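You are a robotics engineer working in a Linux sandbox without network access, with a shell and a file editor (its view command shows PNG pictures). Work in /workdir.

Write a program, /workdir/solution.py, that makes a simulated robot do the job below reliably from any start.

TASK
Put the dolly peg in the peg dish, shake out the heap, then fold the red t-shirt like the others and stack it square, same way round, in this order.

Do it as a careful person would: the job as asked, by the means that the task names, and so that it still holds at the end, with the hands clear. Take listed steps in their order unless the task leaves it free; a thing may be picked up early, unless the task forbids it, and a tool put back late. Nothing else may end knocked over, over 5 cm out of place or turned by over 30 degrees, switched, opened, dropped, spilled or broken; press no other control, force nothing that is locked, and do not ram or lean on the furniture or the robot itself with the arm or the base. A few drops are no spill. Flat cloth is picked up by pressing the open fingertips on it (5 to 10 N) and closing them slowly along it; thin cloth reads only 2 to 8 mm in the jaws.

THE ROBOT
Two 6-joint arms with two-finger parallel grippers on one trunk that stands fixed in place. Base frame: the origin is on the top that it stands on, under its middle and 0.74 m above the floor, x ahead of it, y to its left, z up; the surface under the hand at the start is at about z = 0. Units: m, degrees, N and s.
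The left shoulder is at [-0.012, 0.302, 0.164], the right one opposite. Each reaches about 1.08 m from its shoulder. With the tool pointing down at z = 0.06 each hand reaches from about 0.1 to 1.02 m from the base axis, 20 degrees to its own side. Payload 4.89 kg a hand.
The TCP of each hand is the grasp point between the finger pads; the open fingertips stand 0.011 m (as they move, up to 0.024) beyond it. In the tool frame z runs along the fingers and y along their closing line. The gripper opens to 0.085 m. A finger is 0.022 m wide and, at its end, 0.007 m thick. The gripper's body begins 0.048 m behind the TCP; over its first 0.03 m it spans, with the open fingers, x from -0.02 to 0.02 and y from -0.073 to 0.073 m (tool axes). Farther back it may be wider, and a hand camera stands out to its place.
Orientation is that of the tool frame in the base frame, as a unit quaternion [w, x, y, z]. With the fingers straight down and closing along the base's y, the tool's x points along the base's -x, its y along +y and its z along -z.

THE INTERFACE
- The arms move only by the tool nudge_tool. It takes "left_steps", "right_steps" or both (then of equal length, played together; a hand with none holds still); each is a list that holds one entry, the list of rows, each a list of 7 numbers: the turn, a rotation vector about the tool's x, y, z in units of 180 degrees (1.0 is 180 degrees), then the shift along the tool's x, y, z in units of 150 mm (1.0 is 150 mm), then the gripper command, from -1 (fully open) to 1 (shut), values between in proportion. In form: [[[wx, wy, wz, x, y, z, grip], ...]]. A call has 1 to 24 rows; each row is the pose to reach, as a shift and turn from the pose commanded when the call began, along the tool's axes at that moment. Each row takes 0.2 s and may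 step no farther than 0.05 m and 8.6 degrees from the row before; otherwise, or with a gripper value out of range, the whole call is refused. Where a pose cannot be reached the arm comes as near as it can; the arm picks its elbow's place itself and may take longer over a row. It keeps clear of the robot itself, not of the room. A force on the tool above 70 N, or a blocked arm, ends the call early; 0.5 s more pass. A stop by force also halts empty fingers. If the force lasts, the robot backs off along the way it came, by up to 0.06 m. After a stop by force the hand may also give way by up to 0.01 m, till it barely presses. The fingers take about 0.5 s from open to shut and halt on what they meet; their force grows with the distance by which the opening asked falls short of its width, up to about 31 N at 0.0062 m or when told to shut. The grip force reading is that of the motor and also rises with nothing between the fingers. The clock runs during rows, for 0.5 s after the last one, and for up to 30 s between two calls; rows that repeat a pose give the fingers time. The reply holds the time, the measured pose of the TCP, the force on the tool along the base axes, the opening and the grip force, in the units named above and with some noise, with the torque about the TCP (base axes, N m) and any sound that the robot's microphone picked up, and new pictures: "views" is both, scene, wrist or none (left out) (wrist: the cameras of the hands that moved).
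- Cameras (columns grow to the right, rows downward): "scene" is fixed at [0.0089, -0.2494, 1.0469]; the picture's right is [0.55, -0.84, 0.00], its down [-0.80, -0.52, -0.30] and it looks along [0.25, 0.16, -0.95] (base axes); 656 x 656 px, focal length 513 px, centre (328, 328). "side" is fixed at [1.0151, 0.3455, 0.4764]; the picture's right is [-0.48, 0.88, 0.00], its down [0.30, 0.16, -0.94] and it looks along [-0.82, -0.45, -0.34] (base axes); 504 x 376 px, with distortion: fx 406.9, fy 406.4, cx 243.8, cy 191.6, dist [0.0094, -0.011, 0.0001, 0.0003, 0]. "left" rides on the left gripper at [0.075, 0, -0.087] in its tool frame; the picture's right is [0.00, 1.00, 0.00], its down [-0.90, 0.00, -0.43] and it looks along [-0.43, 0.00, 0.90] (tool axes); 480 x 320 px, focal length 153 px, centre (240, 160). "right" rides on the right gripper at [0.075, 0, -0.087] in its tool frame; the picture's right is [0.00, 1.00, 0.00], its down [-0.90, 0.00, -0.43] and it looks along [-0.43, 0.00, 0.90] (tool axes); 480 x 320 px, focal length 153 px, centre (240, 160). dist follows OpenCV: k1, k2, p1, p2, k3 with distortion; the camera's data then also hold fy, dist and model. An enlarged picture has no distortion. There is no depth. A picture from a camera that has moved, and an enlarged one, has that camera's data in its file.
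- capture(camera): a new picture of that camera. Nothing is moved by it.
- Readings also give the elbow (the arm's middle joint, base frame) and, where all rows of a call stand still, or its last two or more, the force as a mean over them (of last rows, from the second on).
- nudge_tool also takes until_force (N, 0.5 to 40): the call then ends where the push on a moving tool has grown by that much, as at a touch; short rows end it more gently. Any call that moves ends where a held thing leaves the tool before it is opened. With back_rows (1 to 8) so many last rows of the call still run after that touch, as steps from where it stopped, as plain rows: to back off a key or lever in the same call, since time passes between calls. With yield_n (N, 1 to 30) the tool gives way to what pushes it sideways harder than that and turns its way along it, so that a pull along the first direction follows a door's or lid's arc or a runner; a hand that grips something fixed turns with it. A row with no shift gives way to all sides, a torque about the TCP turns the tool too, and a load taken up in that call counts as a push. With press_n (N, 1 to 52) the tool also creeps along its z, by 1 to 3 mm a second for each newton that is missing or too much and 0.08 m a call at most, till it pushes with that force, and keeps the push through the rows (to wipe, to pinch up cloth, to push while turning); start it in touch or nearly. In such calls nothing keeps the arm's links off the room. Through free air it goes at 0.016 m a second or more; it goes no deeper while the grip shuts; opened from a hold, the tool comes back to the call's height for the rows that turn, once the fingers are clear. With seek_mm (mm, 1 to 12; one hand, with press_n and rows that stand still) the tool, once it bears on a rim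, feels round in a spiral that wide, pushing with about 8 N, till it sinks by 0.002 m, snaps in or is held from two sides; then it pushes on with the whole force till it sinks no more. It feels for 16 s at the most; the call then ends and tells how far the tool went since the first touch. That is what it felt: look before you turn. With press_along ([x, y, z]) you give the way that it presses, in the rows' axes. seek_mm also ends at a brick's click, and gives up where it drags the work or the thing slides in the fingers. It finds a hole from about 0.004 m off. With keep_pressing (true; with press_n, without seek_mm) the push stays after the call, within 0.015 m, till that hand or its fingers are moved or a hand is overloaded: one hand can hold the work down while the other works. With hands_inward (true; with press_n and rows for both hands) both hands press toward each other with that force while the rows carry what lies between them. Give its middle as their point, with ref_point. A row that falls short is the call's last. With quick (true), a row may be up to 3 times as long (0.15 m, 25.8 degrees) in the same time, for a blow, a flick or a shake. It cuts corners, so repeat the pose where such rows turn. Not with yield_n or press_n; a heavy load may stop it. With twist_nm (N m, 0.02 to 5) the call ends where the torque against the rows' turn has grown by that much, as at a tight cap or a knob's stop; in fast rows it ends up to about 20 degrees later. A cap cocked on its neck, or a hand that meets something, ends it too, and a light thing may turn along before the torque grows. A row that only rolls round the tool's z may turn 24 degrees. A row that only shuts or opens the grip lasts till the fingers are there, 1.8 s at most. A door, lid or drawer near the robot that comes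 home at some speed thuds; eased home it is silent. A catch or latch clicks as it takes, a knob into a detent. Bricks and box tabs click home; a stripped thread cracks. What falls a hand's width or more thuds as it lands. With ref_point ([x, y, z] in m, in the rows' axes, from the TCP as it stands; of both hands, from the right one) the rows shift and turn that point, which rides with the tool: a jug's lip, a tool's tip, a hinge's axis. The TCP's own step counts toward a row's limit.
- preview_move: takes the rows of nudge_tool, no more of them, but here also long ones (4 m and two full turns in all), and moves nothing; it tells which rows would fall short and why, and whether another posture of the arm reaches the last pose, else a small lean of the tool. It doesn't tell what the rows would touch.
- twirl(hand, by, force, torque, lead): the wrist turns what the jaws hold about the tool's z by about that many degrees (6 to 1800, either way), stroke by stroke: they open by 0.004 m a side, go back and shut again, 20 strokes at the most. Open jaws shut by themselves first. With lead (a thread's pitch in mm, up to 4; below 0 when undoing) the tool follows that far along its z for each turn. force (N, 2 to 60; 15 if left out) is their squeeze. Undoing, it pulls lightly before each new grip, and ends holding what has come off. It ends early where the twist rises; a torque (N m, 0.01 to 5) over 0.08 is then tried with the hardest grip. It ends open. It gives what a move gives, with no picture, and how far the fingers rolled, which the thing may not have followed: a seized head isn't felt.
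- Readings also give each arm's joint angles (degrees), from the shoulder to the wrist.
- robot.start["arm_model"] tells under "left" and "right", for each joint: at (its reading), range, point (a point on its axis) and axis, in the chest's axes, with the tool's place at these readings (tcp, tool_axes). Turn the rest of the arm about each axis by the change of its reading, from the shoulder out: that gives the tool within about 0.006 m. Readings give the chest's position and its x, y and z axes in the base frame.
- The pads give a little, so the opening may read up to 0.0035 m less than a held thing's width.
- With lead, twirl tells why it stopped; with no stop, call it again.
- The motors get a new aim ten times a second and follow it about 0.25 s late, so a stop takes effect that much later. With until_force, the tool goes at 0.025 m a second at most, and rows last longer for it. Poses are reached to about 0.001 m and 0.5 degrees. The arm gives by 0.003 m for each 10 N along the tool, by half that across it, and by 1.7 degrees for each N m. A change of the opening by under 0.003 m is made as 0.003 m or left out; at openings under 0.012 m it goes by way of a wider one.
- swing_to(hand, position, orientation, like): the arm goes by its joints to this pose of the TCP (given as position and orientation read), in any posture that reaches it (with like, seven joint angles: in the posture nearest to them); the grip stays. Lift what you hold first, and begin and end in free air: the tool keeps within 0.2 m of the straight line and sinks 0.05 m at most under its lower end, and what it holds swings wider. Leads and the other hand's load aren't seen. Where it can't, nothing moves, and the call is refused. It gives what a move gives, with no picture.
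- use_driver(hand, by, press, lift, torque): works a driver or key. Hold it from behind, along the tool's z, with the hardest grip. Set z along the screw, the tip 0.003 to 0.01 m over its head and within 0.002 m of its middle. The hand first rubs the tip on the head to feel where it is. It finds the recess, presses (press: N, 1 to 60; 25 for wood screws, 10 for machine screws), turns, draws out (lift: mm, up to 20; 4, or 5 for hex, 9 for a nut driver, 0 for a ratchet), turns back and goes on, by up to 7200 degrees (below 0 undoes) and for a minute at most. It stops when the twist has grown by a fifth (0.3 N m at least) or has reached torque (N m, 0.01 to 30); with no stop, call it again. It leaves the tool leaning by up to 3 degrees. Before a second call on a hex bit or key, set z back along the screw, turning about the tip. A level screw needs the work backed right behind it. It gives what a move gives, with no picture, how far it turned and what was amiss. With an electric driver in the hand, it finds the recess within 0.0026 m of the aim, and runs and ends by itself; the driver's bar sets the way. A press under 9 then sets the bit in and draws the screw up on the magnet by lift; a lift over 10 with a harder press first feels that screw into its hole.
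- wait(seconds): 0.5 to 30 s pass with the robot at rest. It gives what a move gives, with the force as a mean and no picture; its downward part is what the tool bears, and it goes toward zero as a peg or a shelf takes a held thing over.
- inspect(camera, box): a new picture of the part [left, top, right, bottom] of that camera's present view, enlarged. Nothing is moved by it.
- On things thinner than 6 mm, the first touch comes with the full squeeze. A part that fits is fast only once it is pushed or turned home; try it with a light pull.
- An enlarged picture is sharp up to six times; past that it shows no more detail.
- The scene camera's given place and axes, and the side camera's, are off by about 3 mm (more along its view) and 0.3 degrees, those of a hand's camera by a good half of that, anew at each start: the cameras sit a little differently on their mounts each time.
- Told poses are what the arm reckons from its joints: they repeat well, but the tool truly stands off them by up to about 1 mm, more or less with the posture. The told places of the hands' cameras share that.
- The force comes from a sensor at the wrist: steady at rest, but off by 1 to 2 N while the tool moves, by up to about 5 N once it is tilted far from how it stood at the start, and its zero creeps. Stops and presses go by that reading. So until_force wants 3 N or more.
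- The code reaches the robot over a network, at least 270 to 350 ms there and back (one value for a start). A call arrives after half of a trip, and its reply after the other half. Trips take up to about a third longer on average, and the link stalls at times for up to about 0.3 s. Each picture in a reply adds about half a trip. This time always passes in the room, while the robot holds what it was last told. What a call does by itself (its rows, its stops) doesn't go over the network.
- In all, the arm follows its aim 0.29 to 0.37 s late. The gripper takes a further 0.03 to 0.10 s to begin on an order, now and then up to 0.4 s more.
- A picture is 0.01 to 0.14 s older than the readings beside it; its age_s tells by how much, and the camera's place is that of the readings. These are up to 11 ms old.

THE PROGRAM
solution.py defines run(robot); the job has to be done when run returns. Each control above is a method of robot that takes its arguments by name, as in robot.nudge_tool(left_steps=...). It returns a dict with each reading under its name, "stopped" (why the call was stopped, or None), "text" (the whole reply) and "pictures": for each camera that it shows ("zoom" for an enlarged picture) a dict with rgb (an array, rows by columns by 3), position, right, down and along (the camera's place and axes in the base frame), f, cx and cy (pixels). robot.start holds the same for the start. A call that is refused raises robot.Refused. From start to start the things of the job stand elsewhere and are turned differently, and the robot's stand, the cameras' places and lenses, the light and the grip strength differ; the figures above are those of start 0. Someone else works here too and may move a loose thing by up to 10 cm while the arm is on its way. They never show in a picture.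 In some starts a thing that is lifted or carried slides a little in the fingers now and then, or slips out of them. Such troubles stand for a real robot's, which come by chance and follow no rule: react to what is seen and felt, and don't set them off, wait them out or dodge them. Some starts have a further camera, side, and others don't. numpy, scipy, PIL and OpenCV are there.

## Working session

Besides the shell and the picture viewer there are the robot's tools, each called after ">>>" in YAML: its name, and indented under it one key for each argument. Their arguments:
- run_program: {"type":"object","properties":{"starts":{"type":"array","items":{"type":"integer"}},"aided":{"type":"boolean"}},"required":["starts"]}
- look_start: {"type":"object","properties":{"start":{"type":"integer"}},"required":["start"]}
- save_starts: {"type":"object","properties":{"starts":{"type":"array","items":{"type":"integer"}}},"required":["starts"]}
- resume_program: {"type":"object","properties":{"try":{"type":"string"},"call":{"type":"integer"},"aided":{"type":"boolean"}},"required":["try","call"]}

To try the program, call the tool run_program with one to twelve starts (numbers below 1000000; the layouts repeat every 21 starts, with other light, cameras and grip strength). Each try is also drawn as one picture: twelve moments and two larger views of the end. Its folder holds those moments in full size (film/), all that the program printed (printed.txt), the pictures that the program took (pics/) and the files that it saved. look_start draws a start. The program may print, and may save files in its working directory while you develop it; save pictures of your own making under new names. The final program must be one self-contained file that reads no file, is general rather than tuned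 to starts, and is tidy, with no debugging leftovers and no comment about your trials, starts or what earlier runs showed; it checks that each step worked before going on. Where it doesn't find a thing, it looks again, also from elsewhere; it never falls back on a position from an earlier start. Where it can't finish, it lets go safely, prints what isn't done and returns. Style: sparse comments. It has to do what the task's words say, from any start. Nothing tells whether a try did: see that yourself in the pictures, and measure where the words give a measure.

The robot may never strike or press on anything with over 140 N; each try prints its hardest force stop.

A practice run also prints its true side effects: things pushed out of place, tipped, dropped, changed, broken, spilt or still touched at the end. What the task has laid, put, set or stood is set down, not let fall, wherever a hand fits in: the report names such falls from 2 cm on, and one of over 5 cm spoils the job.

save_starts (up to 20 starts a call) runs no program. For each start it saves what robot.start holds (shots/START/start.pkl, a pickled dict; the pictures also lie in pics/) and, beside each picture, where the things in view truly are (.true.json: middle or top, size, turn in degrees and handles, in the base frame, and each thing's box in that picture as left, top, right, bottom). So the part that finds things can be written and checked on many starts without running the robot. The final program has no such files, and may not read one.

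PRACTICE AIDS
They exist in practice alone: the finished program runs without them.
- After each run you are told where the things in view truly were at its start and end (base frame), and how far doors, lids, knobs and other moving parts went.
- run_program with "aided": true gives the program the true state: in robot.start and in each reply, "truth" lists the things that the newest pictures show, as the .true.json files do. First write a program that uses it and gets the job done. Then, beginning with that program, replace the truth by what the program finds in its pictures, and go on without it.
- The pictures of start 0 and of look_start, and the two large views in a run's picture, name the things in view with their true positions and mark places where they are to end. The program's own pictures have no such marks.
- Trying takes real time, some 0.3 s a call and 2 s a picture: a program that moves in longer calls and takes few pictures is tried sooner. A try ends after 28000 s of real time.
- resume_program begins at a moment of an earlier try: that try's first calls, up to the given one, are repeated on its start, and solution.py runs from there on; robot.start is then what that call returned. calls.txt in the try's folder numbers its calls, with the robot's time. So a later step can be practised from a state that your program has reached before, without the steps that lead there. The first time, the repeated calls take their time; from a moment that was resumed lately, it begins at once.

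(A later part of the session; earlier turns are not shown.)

>>> save_starts:
  starts: [2000,2001,2002,2003,2004,2005,2006,2007,2008,2009,2010,2011,2012,2013,2014,2015,2016,2017,2018,2019]

```text
shots/2000: start.pkl, pics/000_scene.true.json, pics/000_right.true.json, pics/000_left.true.json, pics/000_side.true.json
shots/2001: start.pkl, pics/000_scene.true.json, pics/000_right.true.json, pics/000_left.true.json, pics/000_side.true.json
shots/2002: start.pkl, pics/000_scene.true.json, pics/000_right.true.json, pics/000_left.true.json, pics/000_side.true.json
shots/2003: start.pkl, pics/000_scene.true.json, pics/000_right.true.json, pics/000_left.true.json, pics/000_side.true.json
shots/2004: start.pkl, pics/000_scene.true.json, pics/000_right.true.json, pics/000_left.true.json, pics/000_side.true.json
shots/2005: start.pkl, pics/000_scene.true.json, pics/000_right.true.json, pics/000_left.true.json, pics/000_side.true.json
shots/2006: start.pkl, pics/000_scene.true.json, pics/000_right.true.json, pics/000_left.true.json, pics/000_side.true.json
shots/2007: start.pkl, pics/000_scene.true.json, pics/000_right.true.json, pics/000_left.true.json, pics/000_side.true.json
shots/2008: start.pkl, pics/000_scene.true.json, pics/000_right.true.json, pics/000_left.true.json, pics/000_side.true.json
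shots/2009: start.pkl, pics/000_scene.true.json, pics/000_right.true.json, pics/000_left.true.json, pics/000_side.true.json
shots/2010: start.pkl, pics/000_scene.true.json, pics/000_right.true.json, pics/000_left.true.json, pics/000_side.true.json
shots/2011: start.pkl, pics/000_scene.true.json, pics/000_right.true.json, pics/000_left.true.json, pics/000_side.true.json
shots/2012: start.pkl, pics/000_scene.true.json, pics/000_right.true.json, pics/000_left.true.json, pics/000_side.true.json
shots/2013: start.pkl, pics/000_scene.true.json, pics/000_right.true.json, pics/000_left.true.json, pics/000_side.true.json
shots/2014: start.pkl, pics/000_scene.true.json, pics/000_right.true.json, pics/000_left.true.json, pics/000_side.true.json
shots/2015: start.pkl, pics/000_scene.true.json, pics/000_right.true.json, pics/000_left.true.json, pics/000_side.true.json
shots/2016: start.pkl, pics/000_scene.true.json, pics/000_right.true.json, pics/000_left.true.json, pics/000_side.true.json
shots/2017: start.pkl, pics/000_scene.true.json, pics/000_right.true.json, pics/000_left.true.json, pics/000_side.true.json
shots/2018: start.pkl, pics/000_scene.true.json, pics/000_right.true.json, pics/000_left.true.json, pics/000_side.true.json
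shots/2019: start.pkl, pics/000_scene.true.json, pics/000_right.true.json, pics/000_left.true.json, pics/000_side.true.json
```

```bash
cd /workdir && wc -l src/*.py && cat build.sh && cat src/a_head.py src/x_dbg.py src/x_dev.py src/b_arms.py
```

```text
    55 src/a_head.py
   336 src/b_arms.py
   175 src/c_view.py
   148 src/d_shirt.py
    27 src/e1.py
    52 src/e2.py
    34 src/e3.py
    35 src/e4.py
    54 src/e5.py
    42 src/e6.py
    34 src/e7.py
    30 src/e8.py
    42 src/e9.py
   189 src/e_room.py
   228 src/f_cloth.py
   619 src/g_job.py
    75 src/motion0.py
    49 src/util0.py
    76 src/x2.py
    29 src/x_dbg.py
     8 src/x_dev.py
     1 src/x_model.py
    63 src/x_util.py
     1 src/x_var.py
  2402 total
cd /workdir/src; cat a_head.py x_dbg.py x_dev.py b_arms.py c_view.py d_shirt.py e_room.py f_cloth.py g_job.py "$@" > ../solution.py
"""Put the dolly peg in its dish, shake out the red t-shirt, fold it like the others and stack it."""
import itertools

import cv2
import numpy as np
from scipy import ndimage, optimize, stats
from scipy.spatial.transform import Rotation

HANDS = ("left", "right")
SIDE = {"left": 1, "right": -1}
OTHER = {"left": "right", "right": "left"}
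WIDE = 0.085
UP = np.array([0.0, 0.0, 1.0])


class GiveUp(Exception):
    pass


def first(items):
    return items[0]


def norm(v):
    return np.linalg.norm(v, axis=-1)


def unit(v):
    v = np.asarray(v, float)
    return v / np.maximum(norm(v), 1e-9)[..., None]


def heading(v):
    v = np.asarray(v, float)
    return np.degrees(np.arctan2(v[..., 1], v[..., 0]))


def towards(angle):
    return np.stack([np.cos(np.radians(angle)), np.sin(np.radians(angle))], -1)


def across(v):
    v = np.asarray(v, float)
    return np.stack([-v[..., 1], v[..., 0]], -1)


def wrap(angle, period=360):
    return (angle + period / 2) % period - period / 2


def at_height(xy, z):
    xy = np.asarray(xy, float)[..., :2]
    return np.concatenate([xy, np.broadcast_to(z, xy.shape[:-1])[..., None]], -1)


import time as _t, os as _os, pickle as _pk, sys as _sys
_T0 = _t.time(); _LOG = []
VAR = dict()
def log(*a):
    line = ' '.join(str(x) for x in a); _LOG.append(line)
    if VAR.get('print'): print(line)
    else: open('log.txt', 'a').write(line + '\n')
def truth(arms):
    return [(x.get('lies_open'), x.get('top_z')) for x in arms.now.get('truth', []) if x['name'] == 'red t-shirt'] or ''
np.set_printoptions(suppress=True, linewidth=200)
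def dump(job):
    if VAR.get('mock'): return
    r = job.room; F = lambda f: (f.origin, f.angle)
    _pk.dump(dict(model=job.robot.start['arm_model'], edge=r.edge.astype('f4'), fixed=r.fixed, things={k: (F(v[0]), *v[1:]) for k, v in r.things.items()},
                  pile_size=job.pile_size, pile_colour=job.pile_colour), open('state.pkl', 'wb'))
def revive(robot, path, centre, radius=0.3):
    d = _pk.load(open(path, 'rb'))
    class R:
        start = {**robot.start, 'arm_model': d['model']}
        def __getattr__(s, k): return getattr(robot, k)
    job = Job(R())
    r = job.room = Room.__new__(Room)
    r.cells = r.CORNER + r.CELL * lattice(*map(np.arange, r.SHAPE)); r.edge, r.fixed, r.things = d['edge'], d['fixed'], {}
    r.note(**{k: (Frame(*v[0]), *v[1:]) for k, v in d['things'].items()})
    job.pile, job.pile_size, job.pile_colour = r.things['pile'][0], d['pile_size'], d.get('pile_colour')
    job.arms.ground, job.hands = r.height, Hands(job.arms, r)
    job.centre, job.radius = np.array(centre, float), radius
    job.plan_sites()
    return job
def dev(robot):
    if VAR.get('mock'): return False
    VAR['start'] = int(_os.getcwd().split('start')[-1].split('_')[0])
    if robot.start['time_s'] > 1:
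        exec(open('/workdir/exp.py').read(), globals())
        experiment(robot)
        return True
    return False
# ---------------------------------------------------------------- arms
# A pose is [x, y, z, yaw, lean x, lean y, opening] of the shut fingertips. At yaw 0 the jaws close
# along the base's y; the lean (degrees) is the way that the fingers point, off the vertical.

TIP = 0.0243
CAMERA = np.array([0.075, 0, -0.088 - TIP])
LEANS = np.vstack([[0, 0]] + [size * towards(np.arange(n) * 360 / n) for size, n in ((11, 6), (23, 12), (37, 14))])


def pose(xy, z, yaw, opening=0.0, lean=(0, 0)):
    xy, lean = np.asarray(xy, float), np.asarray(lean, float)
    return np.stack(np.broadcast_arrays(xy[..., 0], xy[..., 1], z, yaw, lean[..., 0], lean[..., 1], opening), -1)


def changed(old, xy=None, z=None, yaw=None, opening=None, lean=None):
    new = np.array(old, float)
    for where, value in ((slice(0, 2), xy), (2, z), (3, yaw), (slice(4, 6), lean), (6, opening)):
        if value is not None:
            new[..., where] = value
    return new


def tool_turn(poses):
    poses = np.atleast_2d(poses)
    nil = np.zeros(len(poses))
    lean = Rotation.from_rotvec(np.c_[poses[:, 5], -poses[:, 4], nil], degrees=True)
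    return lean * Rotation.from_rotvec(np.c_[nil, nil, poses[:, 3]], degrees=True) * Rotation.from_quat([0, 1, 0, 0])


def segment_gaps(a, b, c, d):
    u, v, w = b - a, d - c, a - c
    uu, uv, vv, uw, vw = (np.einsum("...i,...i", p, q) for p, q in ((u, u), (u, v), (v, v), (u, w), (v, w)))
    s = np.clip((uv * vw - vv * uw) / (uu * vv - uv ** 2 + 1e-12), 0, 1)
    t = np.clip((uv * s + vw) / (vv + 1e-12), 0, 1)
    s = np.clip((uv * t - uw) / (uu + 1e-12), 0, 1)
    return norm(w + s[..., None] * u - t[..., None] * v)


def least_gap(one, other):
    """Between two sets of capsules, each given as (starts, ends, radii)."""
    (a, b, r), (c, d, s) = one, other
    gaps = segment_gaps(a[..., :, None, :], b[..., :, None, :], c[..., None, :, :], d[..., None, :, :])
    return (gaps - r[:, None] - s).min((-1, -2))


def some(capsules, which):
    return capsules[0][..., which, :], capsules[1][..., which, :], capsules[2][which]


def lack(value, least):
    return np.maximum(least - value, 0)


class Arm:
    """Reach and outline (capsules, from the base out to the hand's camera) of one arm."""
    RADII = np.array([0.075, 0.062, 0.052, 0.062, 0.044, 0.042, 0.042, 0.042, 0.022, 0.014, 0.022])
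    MAST = (np.array([[0.03, 0, 0.03], [-0.04, 0, 0.1]]), np.array([[-0.04, 0, 0.1], [-0.04, 0, 1]]), np.array([0.04, 0.03]))
    NEAREST, FARTHEST = 0.21, 0.785

    def __init__(self, start, hand):
        model = start["arm_model"][hand]
        point = np.array(model["point"]) + start["chest position"]
        axis = np.array(model["axis"])
        self.side, self.base = SIDE[hand], point[0]
        flat = point - np.outer((point - self.base) @ axis[1], axis[1])
        wrist = point[5] + axis[5] * ((point[6] - point[5]) @ axis[5])
        self.upper, self.fore = norm(flat[3] - flat[1]), norm(flat[4] - flat[3])
        self.offset, self.link = abs((wrist - self.base) @ axis[1]), norm(wrist - point[5])
        self.tool = norm(np.array(model["tcp"]) + start["chest position"] - wrist) + TIP

    def solve(self, poses):
        poses = np.atleast_2d(poses)
        axes = tool_turn(poses).as_matrix()
        wrist = poses[:, :3] - self.tool * axes[..., 2]
        out = (wrist - self.base)[:, :2]
        swing = heading(out) + self.side * np.degrees(np.arcsin(self.offset / np.maximum(norm(out), self.offset)))
        ahead = at_height(towards(swing), 0)
        inward = self.side * np.cross(ahead, UP)
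        link = unit(self.side * np.cross(inward, axes[..., 2]))
        knuckle = wrist - self.link * link - self.offset * inward
        return dict(axes=axes, wrist=wrist, swing=swing, ahead=ahead, inward=inward, link=link, knuckle=knuckle,
                    span=norm(knuckle - self.base), radial=((knuckle - self.base) * ahead).sum(-1))

    def slack(self, poses):
        """By how much (m) the poses lie inside the arm's easy reach."""
        s = self.solve(poses)
        return np.minimum.reduce([self.FARTHEST - s["span"], s["span"] - self.NEAREST, s["radial"] - 0.13])

    def leaned(self, poses, most=55):
        """The poses, leaned away from the base or toward it as little as reach asks."""
        poses = np.array(np.atleast_2d(poses), float)
        short = np.nonzero(self.slack(poses) < 0)[0]
        if len(short):
            far = self.solve(poses[short])["span"] > self.FARTHEST
            way = unit(poses[short, :2] - self.base[:2]) * np.where(far, 1, -1)[:, None]
            low, high = np.zeros(len(short)), lack((poses[short, 4:6] * way).sum(-1), most)
            for _ in range(8):
                trial = poses[short]
                trial[:, 4:6] += way * (low + high)[:, None] / 2
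                good = self.slack(trial) >= 0
                low, high = np.where(good, low, (low + high) / 2), np.where(good, (low + high) / 2, high)
            poses[short, 4:6] += way * high[:, None]
        return poses

    def capsules(self, poses):
        poses = np.atleast_2d(poses)
        s = self.solve(poses)
        tip, inward, knuckle, wrist = poses[:, :3], s["inward"], s["knuckle"], s["wrist"]
        base = self.base + 0 * tip
        x, y, z = s["axes"].transpose(2, 0, 1)
        span = np.minimum(s["span"], self.upper + self.fore - 1e-4)
        rise = np.arctan2(knuckle[:, 2] - base[:, 2], s["radial"])
        rise += np.arccos(np.clip((span ** 2 + self.upper ** 2 - self.fore ** 2) / (2 * span * self.upper), -1, 1))
        elbow = base + self.upper * (np.cos(rise)[:, None] * s["ahead"] + np.sin(rise)[:, None] * UP)
        jaws, pads = np.maximum(poses[:, 6:] / 2 + 0.01, 0.042) * y, poses[:, 6:] / 2 * y
        ends = [(base - 0.12 * UP, base), (base, base + 0.16 * inward), (base + 0.138 * inward, elbow + 0.138 * inward),
                (elbow + 0.16 * inward, elbow), (elbow, knuckle), (knuckle - 0.02 * inward, knuckle + self.offset * inward),
                (wrist - (self.link + 0.03) * s["link"], wrist), (wrist - 0.03 * z, tip - 0.134 * z),
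                (tip - 0.079 * z - jaws, tip - 0.079 * z + jaws), (tip - 0.024 * z - pads, tip - 0.024 * z + pads),
                (tip - 0.144 * z, tip - 0.119 * z + 0.075 * x)]
        return (*np.array(ends).transpose(1, 2, 0, 3), self.RADII)

    def strain(self, poses, ground):
        """A penalty for poses out of reach, wound up, or near the table, the mast or the arm's own base."""
        poses = np.atleast_2d(poses)
        body = self.capsules(poses)
        a, b, radii = some(body, [5, 6, 7, 8, 10])
        height = np.minimum(*[p[..., 2] - ground(p[..., :2]) for p in (a, b)]) - radii
        mast = least_gap(some(body, slice(2, None)), self.MAST)
        own = least_gap(some(body, slice(7, None)), some(body, slice(0, 3)))
        twist = np.abs(poses[:, 3] - self.solve(poses)["swing"])
        return (4000 * (lack(self.slack(poses), -0.002) + lack(height.min(-1), 0.01)) + 6 * lack(152, twist)
                + 2000 * (lack(mast, 0.03) + lack(own, 0.045)))

    def yaw_near(self, xy, yaw, period=360):
        """The equal of a yaw that winds the wrist least."""
        easy = self.solve(pose(xy, 0.1, 0))["swing"].reshape(np.shape(xy)[:-1])
        return easy + wrap(yaw - easy, period)


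class Arms:
    """Plans and plays runs of poses on both arms and keeps track of what was commanded."""
    MARGIN = 0.04

    def __init__(self, robot):
        self.robot, self.now = robot, dict(robot.start)
        self.arm = {h: Arm(robot.start, h) for h in HANDS}
        self.sent = {h: pose((0, 0), 0, 0, min(self.opening(h), WIDE)) for h in HANDS}
        self.ground = lambda xy: 0 * xy[..., 0]
        for h in HANDS:
            self.reread(h)

    def call(self, name, **arguments):
        reply = getattr(self.robot, name)(**arguments)
        self.now.update(reply)
        return reply

    def turn(self, hand):
        return Rotation.from_quat(np.roll(self.now[hand + "_orientation"], -1))

    def place(self, hand):
        return self.now[hand + "_position"] + self.turn(hand).apply(TIP * UP)

    def opening(self, hand):
        return self.now[hand + "_opening"]

    def reread(self, hand):
        z, place = self.turn(hand).apply(UP), self.place(hand)
        lean = unit(z[:2]) * np.degrees(np.arccos(np.clip(-z[2], -1, 1)))
        upright = Rotation.from_rotvec([-lean[1], lean[0], 0], degrees=True) * self.turn(hand)
        yaw = self.arm[hand].yaw_near(place[:2], heading(upright.apply([-1, 0, 0])))
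        self.sent[hand] = pose(place, place[2], yaw, self.sent[hand][6], lean)

    def body(self, hand, poses=None):
        return self.arm[hand].capsules(self.sent[hand] if poses is None else poses)

    def clearance(self, poses):
        return least_gap(*[self.body(h, poses.get(h)) for h in HANDS])

    def awkward(self, hand, wanted, taken):
        """The cost of taking one pose for another; near the table a lean along the jaws costs most."""
        extra = taken[:, 4:6] - wanted[:, 4:6]
        askew = np.abs((extra * towards(taken[:, 3] + 90)).sum(-1))
        low = wanted[:, 2] < 0.012
        return (0.2 + 0.4 * low) * norm(extra) + 1.2 * low * askew + self.arm[hand].strain(taken, self.ground)

    def leanings(self, hand, wanted):
        """A pose with every spare lean, and their costs."""
        taken = self.arm[hand].leaned(changed([wanted] * len(LEANS), lean=wanted[4:6] + LEANS))
        return taken, self.awkward(hand, wanted[None], taken)

    def choices(self, wanted):
        """The leanings of both hands, and the cost of each pair of them."""
        taken, cost = zip(*[self.leanings(h, wanted[h]) if h in wanted else (self.sent[h][None], np.zeros(1)) for h in HANDS])
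        taken = dict(zip(HANDS, taken))
        (a, b, radii), right = (self.body(h, taken[h]) for h in HANDS)
        gap = least_gap((a[:, None], b[:, None], radii), right)
        return taken, cost[0][:, None] + cost[1] + 2000 * lack(gap, self.MARGIN)

    def plain_cost(self, ways):
        taken = {h: self.arm[h].leaned(w) for h, w in ways.items()}
        strain = sum(self.arm[h].strain(t, self.ground) for h, t in taken.items())
        return taken, strain + 2000 * lack(self.clearance(taken), self.MARGIN)

    def eased(self, ways):
        """The ways, with the leans that keep the arms clear of each other and of the room."""
        ways = self.track(ways, 0.12, 40)
        taken, cost = self.plain_cost(ways)
        if cost.max() < 1:
            return taken
        last, total, trail = {h: self.sent[h][None] for h in HANDS}, np.zeros((1, 1)), []
        for wanted in zip(*ways.values()):
            taken, cost = self.choices(dict(zip(ways, wanted)))
            left, right = (norm(last[h][:, None, 4:6] - taken[h][:, 4:6]) ** 2 / 60 for h in HANDS)
            by_left = total[:, None, :] + left[:, :, None]
            by_both = by_left.min(0)[:, :, None] + right
            trail.append((taken, by_left.argmin(0), by_both.argmin(1)))
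            last, total = taken, by_both.min(1) + cost
        i, j = np.unravel_index(total.argmin(), total.shape)
        best = {h: [] for h in HANDS}
        for taken, left, right in trail[::-1]:
            best["left"].append(taken["left"][i])
            best["right"].append(taken["right"][j])
            i, j = left[i, right[i, j]], right[i, j]
        return {h: np.array(best[h][::-1]) for h in ways}

    def track(self, ways, step=0.048, turn=8.2):
        """Rows (as poses) through the waypoints; all hands pass their n-th waypoints together."""
        last, rows = self.sent, {h: [] for h in ways}
        for goals in zip(*ways.values()):
            goals = dict(zip(ways, goals))
            count = int(np.ceil(max(max(norm(goal[:3] - last[h][:3]) / step, norm(goal[3:6] - last[h][3:6]) / turn, 1)
                                    for h, goal in goals.items())))
            for h, goal in goals.items():
                rows[h] += list(np.linspace(last[h], goal, count + 1)[1:])
            last = goals
        return {h: np.array(r) for h, r in rows.items()}

    def play(self, track, **options):
        """Sends the rows; returns whether all of them ran."""
        track = {h: self.arm[h].leaned(t) for h, t in track.items()}
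        limit = (0.149, 25.5) if options.get("quick") else (0.0495, 8.5)
        while True:
            before, over = {h: np.vstack([self.sent[h], t[:-1]]) for h, t in track.items()}, False
            for h, t in track.items():
                was, will = tool_turn(before[h]), tool_turn(t)
                shift = t[:, :3] - before[h][:, :3] - will.apply(TIP * UP) + was.apply(TIP * UP)
                over = over | (norm(shift) > limit[0]) | (np.degrees((was.inv() * will).magnitude()) > limit[1])
            if not over.any():
                break
            track = {h: np.insert(t, np.nonzero(over)[0], ((t + before[h]) / 2)[over], 0) for h, t in track.items()}
        row = 0
        while row < len(over):
            count = min(24, len(over) - row)
            for h, t in track.items():
                wound = np.nonzero(norm(t[row:row + count, 3:6] - self.sent[h][3:6]) > 150)[0]
                count = min([count, *wound])
            if not self.send({h: t[row:row + count] for h, t in track.items()}, options):
                return False
            row += count
        return True

    def send(self, rows, options):
        steps = {}
        for h, t in rows.items():
            back = tool_turn(self.sent[h])[0].inv()
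            turn = back * tool_turn(t)
            shift = back.apply(t[:, :3] - self.sent[h][:3]) - turn.apply(TIP * UP) + TIP * UP
            grip = np.clip(1 - 2 * t[:, 6] / WIDE, -1, 1)
            steps[h + "_steps"] = [np.c_[turn.as_rotvec() / np.pi, shift / 0.15, grip].tolist()]
        reply = self.call("nudge_tool", **steps, **options)
        done = not reply["stopped"] and all(norm(self.place(h) - t[-1, :3]) < 0.1 if "press_n" in options
                                            else norm(self.place(h) - t[-1, :3]) < 0.025 for h, t in rows.items())
        short = "out of reach" in reply["text"]
        for h, t in rows.items():
            steady = np.ptp(np.vstack([self.sent[h], t])[:, 3:6], axis=0).max() < 0.01
            opening = t[-1, 6] if done or np.ptp(t[:, 6]) == 0 else self.sent[h][6]
            self.sent[h] = changed(t[-1], opening=opening)
            if short or not (done or steady):
                self.reread(h)
            elif not done or "press_n" in options:
                self.sent[h][:3] = self.place(h)
        if short or not done and 'until_force' not in options: log('   STOP', reply['stopped'], [l for l in reply['text'].split('\n') if 'reach' in l or 'clear' in l or 'short' in l], {h: (t[-1].round(2).tolist(), self.sent[h].round(2).tolist()) for h, t in rows.items()}, 'gap %.3f' % self.clearance({})[0])  #DBG
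        return done

    def run(self, ways, step=0.048, rest=0, **options):
        track = self.track(ways, step, 20 if options.get("quick") else 8.2)
        return self.play({h: np.vstack([t] + [t[-1]] * rest) for h, t in track.items()}, **options)

    def go(self, ways, step=0.048, rest=0):
        return self.run(self.eased(ways), step, rest)

    def arc(self, hand, goal):
        """Waypoints that rise and swing round the arm's base to the goal."""
        base, now = self.arm[hand].base[:2], self.sent[hand]
        way = np.linspace(now, goal, 4)
        ends = np.array([now[:2], goal[:2]]) - base
        way[:, :2] = base + np.linspace(*norm(ends), 4)[:, None] * towards(np.linspace(*heading(ends), 4))
        way[:3, 2] = np.maximum(way[:3, 2], 0.15)
        way[1:, 6] = goal[6]
        return way

    def park(self, hand, busy, sight):
        """A pose for an idle hand, clear of the other's poses, of what hangs from them and of lines of sight."""
        arm, other = self.arm[hand], self.arm[OTHER[hand]]
        xy = arm.base[:2] + 0.42 * towards(arm.side * np.array([10, 35, 60, 85, 110]))
        parks = np.vstack([changed(self.sent[hand], z=max(self.sent[hand][2], 0.25)),
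                           pose(xy, 0.3, arm.yaw_near(xy, self.sent[hand][3], 60), self.sent[hand][6])])
        a, b, radii = arm.capsules(parks)
        busy = other.leaned(np.vstack([busy, changed(busy, z=0.1)]))
        gap = least_gap((a[:, None], b[:, None], radii), other.capsules(busy)).min(1)
        hiding = lack(least_gap(some((a, b, radii), slice(1, None)), sight), 0.04) if sight else 0
        return parks[np.argmin(2 * lack(gap, 0.1) + hiding + 0.001 * np.arange(len(parks)))]

    def untangle(self):
        """Draws both hands up and back toward their own sides."""
        goals = {h: changed(p, p[:2] + 0.12 * unit(self.arm[h].base[:2] + (0.3, 0) - p[:2]), max(p[2], 0.2)) for h, p in self.sent.items()}
        self.go({h: [changed(self.sent[h], z=goal[2]), goal] for h, goal in goals.items()})

    def fly(self, goals, busy=(), sight=None, rest=0):
        """Brings free hands to their goals, together or in turn; a hand without a goal makes room."""
        goals = dict(goals)
        for h in set(HANDS) - set(goals):
            goals[h] = self.park(h, np.vstack([goals[OTHER[h]], *busy]), sight)
        for _ in range(4):
            ways = {h: self.arc(h, goals[h]) for h in HANDS}
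            orders = [ways] + [{h: np.vstack([ways[h], [goals[h]] * 3]), OTHER[h]: ways[OTHER[h]][[0, 0, 0, 0, 1, 2, 3]]}
                               for h in HANDS]
            costs = [self.plain_cost(self.track(order, 0.1, 40))[1].max() + 10 * bool(k) for k, order in enumerate(orders)]
            for k in np.argsort(costs):
                ways = self.eased(orders[k])
                if self.clearance(self.track(ways)).min() > min(0.015, self.clearance({})[0] - 0.003):
                    return self.run(ways, 0.1, rest, quick=True)
            log('   UNTANGLE', {h: (self.sent[h].round(2).tolist(), goals[h].round(2).tolist()) for h in HANDS})  #DBG
            self.untangle()
        return False
```

```bash
cd /workdir && cat src/c_view.py
```

```text
# ---------------------------------------------------------------- pictures

class View:
    """A picture with its camera and the parts of the robot that stand in its way."""

    def __init__(self, picture, capsules=()):
        self.rgb = np.ascontiguousarray(picture["rgb"])
        self.position = np.array(picture["position"], float)
        self.axes = np.array([picture["right"], picture["down"], picture["along"]], float)
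        self.f, self.centre = picture["f"], np.array([picture["cx"], picture["cy"]]) - 0.5
        self.size = np.array(self.rgb.shape[1::-1])
        self.r, self.g, self.b = np.moveaxis(np.log(cv2.GaussianBlur(self.rgb.astype(np.float32), (0, 0), 0.8) + 4), -1, 0)
        self.open = np.ones(self.r.shape, np.uint8)
        for a, b, radius in capsules:
            for point in np.linspace(a, b, 30):
                depth = (point - self.position) @ self.axes[2]
                if depth > 0.03:
                    size = self.f * radius * norm(point - self.position) / depth ** 2
                    cv2.circle(self.open, np.int32(self.pixel(point)).tolist(), int(min(size, 400)), 0, -1)

    def pixel(self, points):
        local = (np.asarray(points, float) - self.position) @ self.axes.T
        return self.centre + self.f * local[..., :2] / np.maximum(local[..., 2:], 1e-3)

    def ground(self, pixels, z=0.0):
        rays = at_height((np.asarray(pixels, float) - self.centre) / self.f, 1.0) @ self.axes
        return (self.position + rays * (z - self.position[2]) / np.minimum(rays[..., 2:], -1e-3))[..., :2]

    def sample(self, image, points, z=0.0):
        """The image's values where a grid of points at height z shows."""
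        where = np.clip(self.pixel(at_height(points, z)), -9, 9999).astype(np.float32)
        return cv2.remap(np.asarray(image, np.float32), where[..., 0], where[..., 1], cv2.INTER_LINEAR)

    def tint(self):
        return np.dstack([self.r - self.g, self.b - self.g])

    def red(self):
        r, g, b = np.exp([self.r, self.g, self.b])
        return (r > 1.55 * g) & (r > 1.45 * b) & (g - b < 0.2 * (r - b))

    def outlines(self, mask, z):
        """Outlines of the mask's patches on the plane at z, the largest first."""
        rings = cv2.findContours(mask.astype(np.uint8), cv2.RETR_EXTERNAL, cv2.CHAIN_APPROX_NONE)[0]
        rings = [self.ground(ring[:, 0], z) for ring in rings if len(ring) > 12]
        return sorted((Outline(ring) for ring in rings if norm(ring).max() < 1.6), key=lambda o: -o.area)

    def whole(self, outline, z=0.0):
        """Whether all round the outline is in sight."""
        ring = outline.centre + (outline.ring - outline.centre) * 1.04
        return self.sample(self.open, ring[None], z).mean() > 0.97

    def like(self, colour):
        return cv2.morphologyEx(np.uint8(norm(self.tint() - colour) < 0.24), cv2.MORPH_OPEN, np.ones((5, 5)))

    def shading(self, frame, alongs, asides, z, cloth):
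        """On a grid of millimetres in a frame: the brightness, and how deep inside the cloth each point lies."""
        grid = frame.world(lattice(alongs, asides) / 1000)
        return self.sample(self.r, grid, z), ndimage.distance_transform_edt(ndimage.binary_fill_holes(self.sample(cloth, grid, z) > 0.5))

    def neckline(self, nape, z, cloth):
        """How clearly, and how far to the side, the bowed seam of a front neckline shows behind a frame on the nape."""
        shade, depth = self.shading(nape, np.arange(-110, 45), np.arange(-75, 75), z, cloth)
        shade = ndimage.gaussian_filter(shade, 0.8)
        lines = ndimage.maximum_filter(np.minimum(ndimage.grey_closing(shade, (7, 7)) - shade, 0.1) * (depth > 18), 2)
        aside, found = np.arange(-45, 45), []
        for bend, slope in itertools.product(np.arange(0.008, 0.0181, 0.002), np.arange(-0.3, 0.31, 0.075)):
            rows = np.round(bend * aside ** 2 + slope * aside).astype(int) + 10
            arcs = np.array([lines[row:row + 90, k:k + 60] for k, row in enumerate(rows)]) * (depth[10:100, 45:105] > 35)
            scores = np.sort(arcs.reshape(6, 15, *arcs.shape[1:]).mean(1), 0)[:3].mean(0).max(0)
            found.append((scores.max(), (scores.argmax() - 30 - slope / (2 * bend)) / 1000))
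        return max(found)

    def find_box(self, feature, size, z, centre, radius, cell, allowed, rim=None):
        """Contrast and frame of the rectangle (or rim) that stands out best from all its sides."""
        (length, width), band = size, max(0.007, 2 * cell)

        def best_at(angle, centre, radius):
            axis = np.arange(-radius, radius, cell)
            cells = lattice(axis, axis)
            points = Frame(centre, angle).world(cells)
            values = self.sample(feature, points, z)

            def mean(x, y, long, wide):
                blurred = cv2.blur(values, (round(wide / cell) | 1, round(long / cell) | 1))
                return np.roll(blurred, (-round(x / cell), -round(y / cell)), (0, 1))

            def sides(out, thick):
                return np.array([mean(way * (length / 2 + out), 0, thick, width * 0.8) for way in (1, -1)]
                                + [mean(0, way * (width / 2 + out), length * 0.9, thick) for way in (1, -1)])

            thirds = np.array([mean(k * length / 3, 0, length / 3, width) for k in (-1, 0, 1)])
            inner, outer = sides(-rim / 2, rim) if rim else thirds, sides(band / 2 + cell, band)
            score = (inner.min(0) - outer.max(0) + inner.mean(0) - outer.mean(0)) / 2
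            score[(norm(cells) > radius - length / 2 - band) | ~allowed(points)] = -1
            peak = np.unravel_index(score.argmax(), score.shape)
            return score[peak], angle, *points[peak]

        _, angle, *centre = max(best_at(angle, centre, radius) for angle in range(0, 180, 6))
        score, angle, *centre = max(best_at(angle + more, centre, length * 0.75) for more in range(-4, 5))
        return score, Frame(centre, angle)


class Frame:
    """Plane coordinates: along a heading from an origin, and to the left of it."""

    def __init__(self, origin, angle):
        self.origin, self.angle = np.array(origin, float), float(angle)
        self.axes = np.array([towards(angle), towards(angle + 90)])

    def world(self, local):
        return self.origin + np.asarray(local, float) @ self.axes

    def local(self, points):
        return (np.asarray(points, float) - self.origin) @ self.axes.T

    def beyond(self, points, size):
        """How far points lie outside a rectangle of this size about the origin."""
        return (np.abs(self.local(points)) - np.array(size) / 2).max(-1)


def lattice(xs, ys):
    return np.stack(np.meshgrid(xs, ys, indexing="ij"), -1)


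def paint(polygons, corner, cell, shape):
    """Fills polygons on a raster whose first index runs along x."""
    image = np.zeros(shape, np.uint8)
    for polygon in polygons:
        if len(polygon) > 2:
            cv2.fillPoly(image, [np.int32(np.round((polygon - corner)[:, ::-1] / cell * 16))], 1, shift=4)
    return image


def spaced(polygon, step):
    ring = np.vstack([polygon, polygon[:1]])
    run = np.r_[0, np.cumsum(norm(np.diff(ring, axis=0)))]
    stops = np.linspace(0, run[-1], max(int(run[-1] / step), 8), endpoint=False)
    return np.stack([np.interp(stops, run, ring[:, k]) for k in (0, 1)], -1)


class Outline:
    """A patch on the table, as a ring of points."""

    def __init__(self, ring):
        self.ring = ndimage.gaussian_filter1d(spaced(ring, 0.002), 0.7, axis=0, mode="wrap")
        self.polygon = self.ring.astype(np.float32)
        moments = cv2.moments(self.polygon * 1000)
        self.area = moments["m00"] / 1e6
        self.centre = np.array([moments["m10"], moments["m01"]]) / max(moments["m00"], 1e-9) / 1000

    def depth(self, point):
        """How far inside the point lies."""
        return cv2.pointPolygonTest(self.polygon * 1000, tuple(float(v) * 1000 for v in point), True) / 1000

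    def box(self):
        """Middle, heading of the long side, length and width of the least rectangle round it."""
        middle, sides, angle = cv2.minAreaRect(self.polygon * 1000)
        return np.array(middle) / 1000, angle + 90 * (sides[1] > sides[0]), max(sides) / 1000, min(sides) / 1000

    def nearest(self, point):
        return self.ring[np.argmin(norm(self.ring - point))]

    def farthest(self, way, near=None, within=0.04):
        ring = self.ring
        if near is not None:
            ring = ring[norm(ring - near) < max(within, norm(ring - near).min() + 0.01)]
        return ring[np.argmax(ring @ way)]

    def outward(self, point, radius=0.03):
        """The way out of the patch at a point of its edge."""
        around = lattice(*[np.arange(-radius, radius + 1e-6, 0.002)] * 2)
        inside = paint([self.ring], point - radius, 0.002, around.shape[:2]) * (norm(around) < radius)
        return -unit(around[inside > 0].sum(0))
```

```bash
cd /workdir && cat src/d_shirt.py
```

```text
# ---------------------------------------------------------------- the shirt's shape
# The cut of the tee, from the middle of the hem: [toward the collar, sideways].

CUT = dict(hem=(0, 0.159), armpit=(0.256, 0.157), cuff=(0.253, 0.198), tip=(0.342, 0.235),
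           shoulder=(0.394, 0.128), neck=(0.422, 0.062), collar=(0.434, 0.052))
NAPE = np.array([0.418, 0.0])
PATTERN = np.array([*CUT.values(), NAPE, *[(s, -x) for s, x in list(CUT.values())[::-1]]])
MIDDLE = np.array([0.225, 0.0])


def mark(name, side):
    return np.array(CUT[name]) * (1, side)


def clipped(polygon, normal, offset):
    """The part of the polygon on the near side of a line."""
    height, kept = polygon @ normal - offset, []
    for a, b, here, there in zip(polygon, np.roll(polygon, -1, 0), height, np.roll(height, -1)):
        if here <= 0:
            kept.append(a)
        if here * there < 0:
            kept.append(a + (b - a) * here / (here - there))
    return np.array(kept).reshape(-1, 2)


class Lie:
    """The pattern laid on the table, with the part beyond one crease turned over."""
    ROUNDING = 0.006

    def __init__(self, x, y, angle, crease=0.0, beyond=1.0):
        self.numbers = np.array([x, y, angle, crease, beyond], float)
        self.frame, self.normal, self.offset = Frame((x, y), angle), towards(crease), beyond + towards(crease) @ MIDDLE

    def turned(self, point):
        return np.asarray(point) @ self.normal > self.offset

    def world(self, points):
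        over = np.maximum(np.asarray(points) @ self.normal - self.offset, 0)
        return self.frame.world(points - MIDDLE - (over + np.maximum(over - self.ROUNDING, 0))[..., None] * self.normal)

    def parts(self):
        return [self.world(clipped(PATTERN, way * self.normal, way * self.offset)) for way in (1, -1)]

    def cover(self, point):
        """How far a point of the pattern lies from the other layer; below 0 where they overlap."""
        other = self.parts()[0 if self.turned(point) else 1]
        return -Outline(other).depth(self.world(point)) if len(other) > 2 else 1.0


class Matcher:
    """Finds the lie of the pattern that best explains an outline."""
    COARSE, FINE = (0.014, 48), (0.003, 240)

    def __init__(self):
        self.lies = [Lie(0, 0, 0)]
        for crease in range(0, 360, 8):
            far = ((PATTERN - MIDDLE) @ towards(crease)).max()
            self.lies += [Lie(0, 0, 0, crease, beyond) for beyond in np.arange(0, far - 0.03, 0.014)]
        cells = lattice(*[np.arange(self.FINE[1]) - self.FINE[1] / 2] * 2) * self.FINE[0]
        self.centres = np.array([cells[self.raster(lie.parts(), 0, *self.FINE) > 0].mean(0) for lie in self.lies])
        self.shapes = np.array([self.raster(lie.parts(), centre, *self.COARSE).ravel()
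                                for lie, centre in zip(self.lies, self.centres)], np.float32)

    @staticmethod
    def raster(polygons, centre, cell, count):
        return paint(polygons, centre - np.full(2, cell * count / 2), cell, (count, count))

    def misfit(self, lie, outline, seen):
        return np.count_nonzero(self.raster(lie.parts(), outline.centre, *self.FINE) != seen) / seen.sum()

    def fit(self, outline, flat=False):
        """Lies with their share of unexplained area, the best first."""
        angles = np.arange(0, 360, 5)
        turned = np.array([self.raster([Frame(outline.centre, a).local(outline.ring)], 0, *self.COARSE).ravel()
                           for a in angles], np.float32)
        shapes = self.shapes[:1] if flat else self.shapes
        wrong = shapes.sum(1)[:, None] + turned.sum(1) - 2 * shapes @ turned.T
        seen, guesses = self.raster([outline.ring], outline.centre, *self.FINE), []
        for k, a in zip(*np.unravel_index(np.argsort(wrong, axis=None)[:400], wrong.shape)):
            origin = outline.centre - Frame((0, 0), angles[a]).world(self.centres[k])
            lie = Lie(*origin, angles[a], *self.lies[k].numbers[3:])
            if len(guesses) < 5 and all(self.apart(lie, other) > 0.06 for other in guesses):
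                guesses.append(lie)
        steps = np.array([0.008, 0.008, 3, 4, 0.008])[:3 if flat else 5]
        fits = []
        for lie in guesses:
            guess = lie.numbers[:len(steps)]
            best = optimize.minimize(lambda v: self.misfit(Lie(*(guess + v * steps)), outline, seen), 0 * steps,
                                     method="Nelder-Mead", options=dict(maxfev=160, xatol=0.05, fatol=1e-3, initial_simplex=np.vstack(
                                         [0 * steps, np.eye(len(steps))])))
            fits.append((best.fun, Lie(*(guess + best.x * steps))))
        return sorted(fits, key=first)

    def flat(self, outline):
        """Misfit and frame of the pattern laid flat, set by the body alone, and the body's worst fault (m)."""
        misfit, lie = self.fit(outline, flat=True)[0]
        return misfit, *self.settle(Frame(lie.world(np.zeros(2)), lie.frame.angle), outline)

    @staticmethod
    def settle(shirt, outline, folded=0):
        """Shifts the frame till the body meets the outline; a side that is folded in is left out."""
        ring = spaced(PATTERN, 0.008)
        body = ring[((ring[:, 0] < 0.21) | (np.abs(ring[:, 1]) < 0.115)) & (folded * ring[:, 1] < 0.075)]

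        def gaps(numbers):
            return np.array([outline.depth(p) for p in Frame(numbers[:2], numbers[2]).world(body)])
        best = optimize.least_squares(gaps, [*shirt.origin, shirt.angle], loss="soft_l1", f_scale=0.003,
                                      x_scale=[0.01, 0.01, 2], diff_step=1e-3, max_nfev=20)
        return Frame(best.x[:2], best.x[2]), np.sort(np.abs(best.fun))[-4]

    @staticmethod
    def apart(one, other):
        return min(norm(one.world(PATTERN) - other.world(PATTERN * (1, side))).max() for side in (1, -1))


def extents(frame, outline, stations, axis=0):
    """The outline's upper and lower bounds across one axis of the frame, at stations along it."""
    local = frame.local(outline.ring)
    offs = np.abs(local[:, axis] - np.array(stations)[:, None])
    bands = [local[off < off.min() + 0.004, 1 - axis] for off in offs]
    return np.array([[band.max() for band in bands], [band.min() for band in bands]])


def sleeve_reach(shirt, outline, side):
    return (side * extents(shirt, outline, np.arange(0.29, 0.37, 0.005))).max()


class Package:
    """A folded shirt as a picture shows it; its frame stands on its middle and heads to the collar."""

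    def __init__(self, view, outline, angle, z):
        self.outline, frame = outline, Frame(outline.centre, angle)
        along, aside = np.linspace(-0.085, 0.065, 16), np.linspace(-0.07, 0.07, 15)
        for _ in range(3):
            sides, fold = extents(frame, outline, along), extents(frame, outline, aside, 1)[1]
            slopes = [stats.siegelslopes(side, along)[0] for side in sides] + [-stats.siegelslopes(fold, aside)[0]]
            middle = (frame.local(outline.ring)[:, 0].max() + np.median(fold)) / 2, np.median(sides, 1).mean()
            frame = Frame(frame.world(middle), frame.angle + np.degrees(np.arctan(np.mean(slopes))))
        local = frame.local(outline.ring)
        self.frame, self.size = frame, np.ptp(local, axis=0)
        self.fill = outline.area / self.size.prod()
        self.jut = max(np.abs(local[:, 1]).max() - np.ptp(np.median(sides, 1)) / 2, np.median(fold) - fold.min())
        self.collar, self.collar_aside = view.neckline(Frame(frame.world((self.size[0] / 2 - 0.014, 0)), frame.angle), z, view.red())
        alongs, asides = np.arange(-130, 80), np.arange(-130, 130)
        shade, depth = view.shading(frame, alongs, asides, z, view.red())
        body = (depth > 16) & ((alongs[:, None] < 35) | (np.abs(asides) > 68))
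        self.creases = np.percentile(ndimage.gaussian_gradient_magnitude(shade, 2.5)[body], 97) if body.any() else 1.0
```

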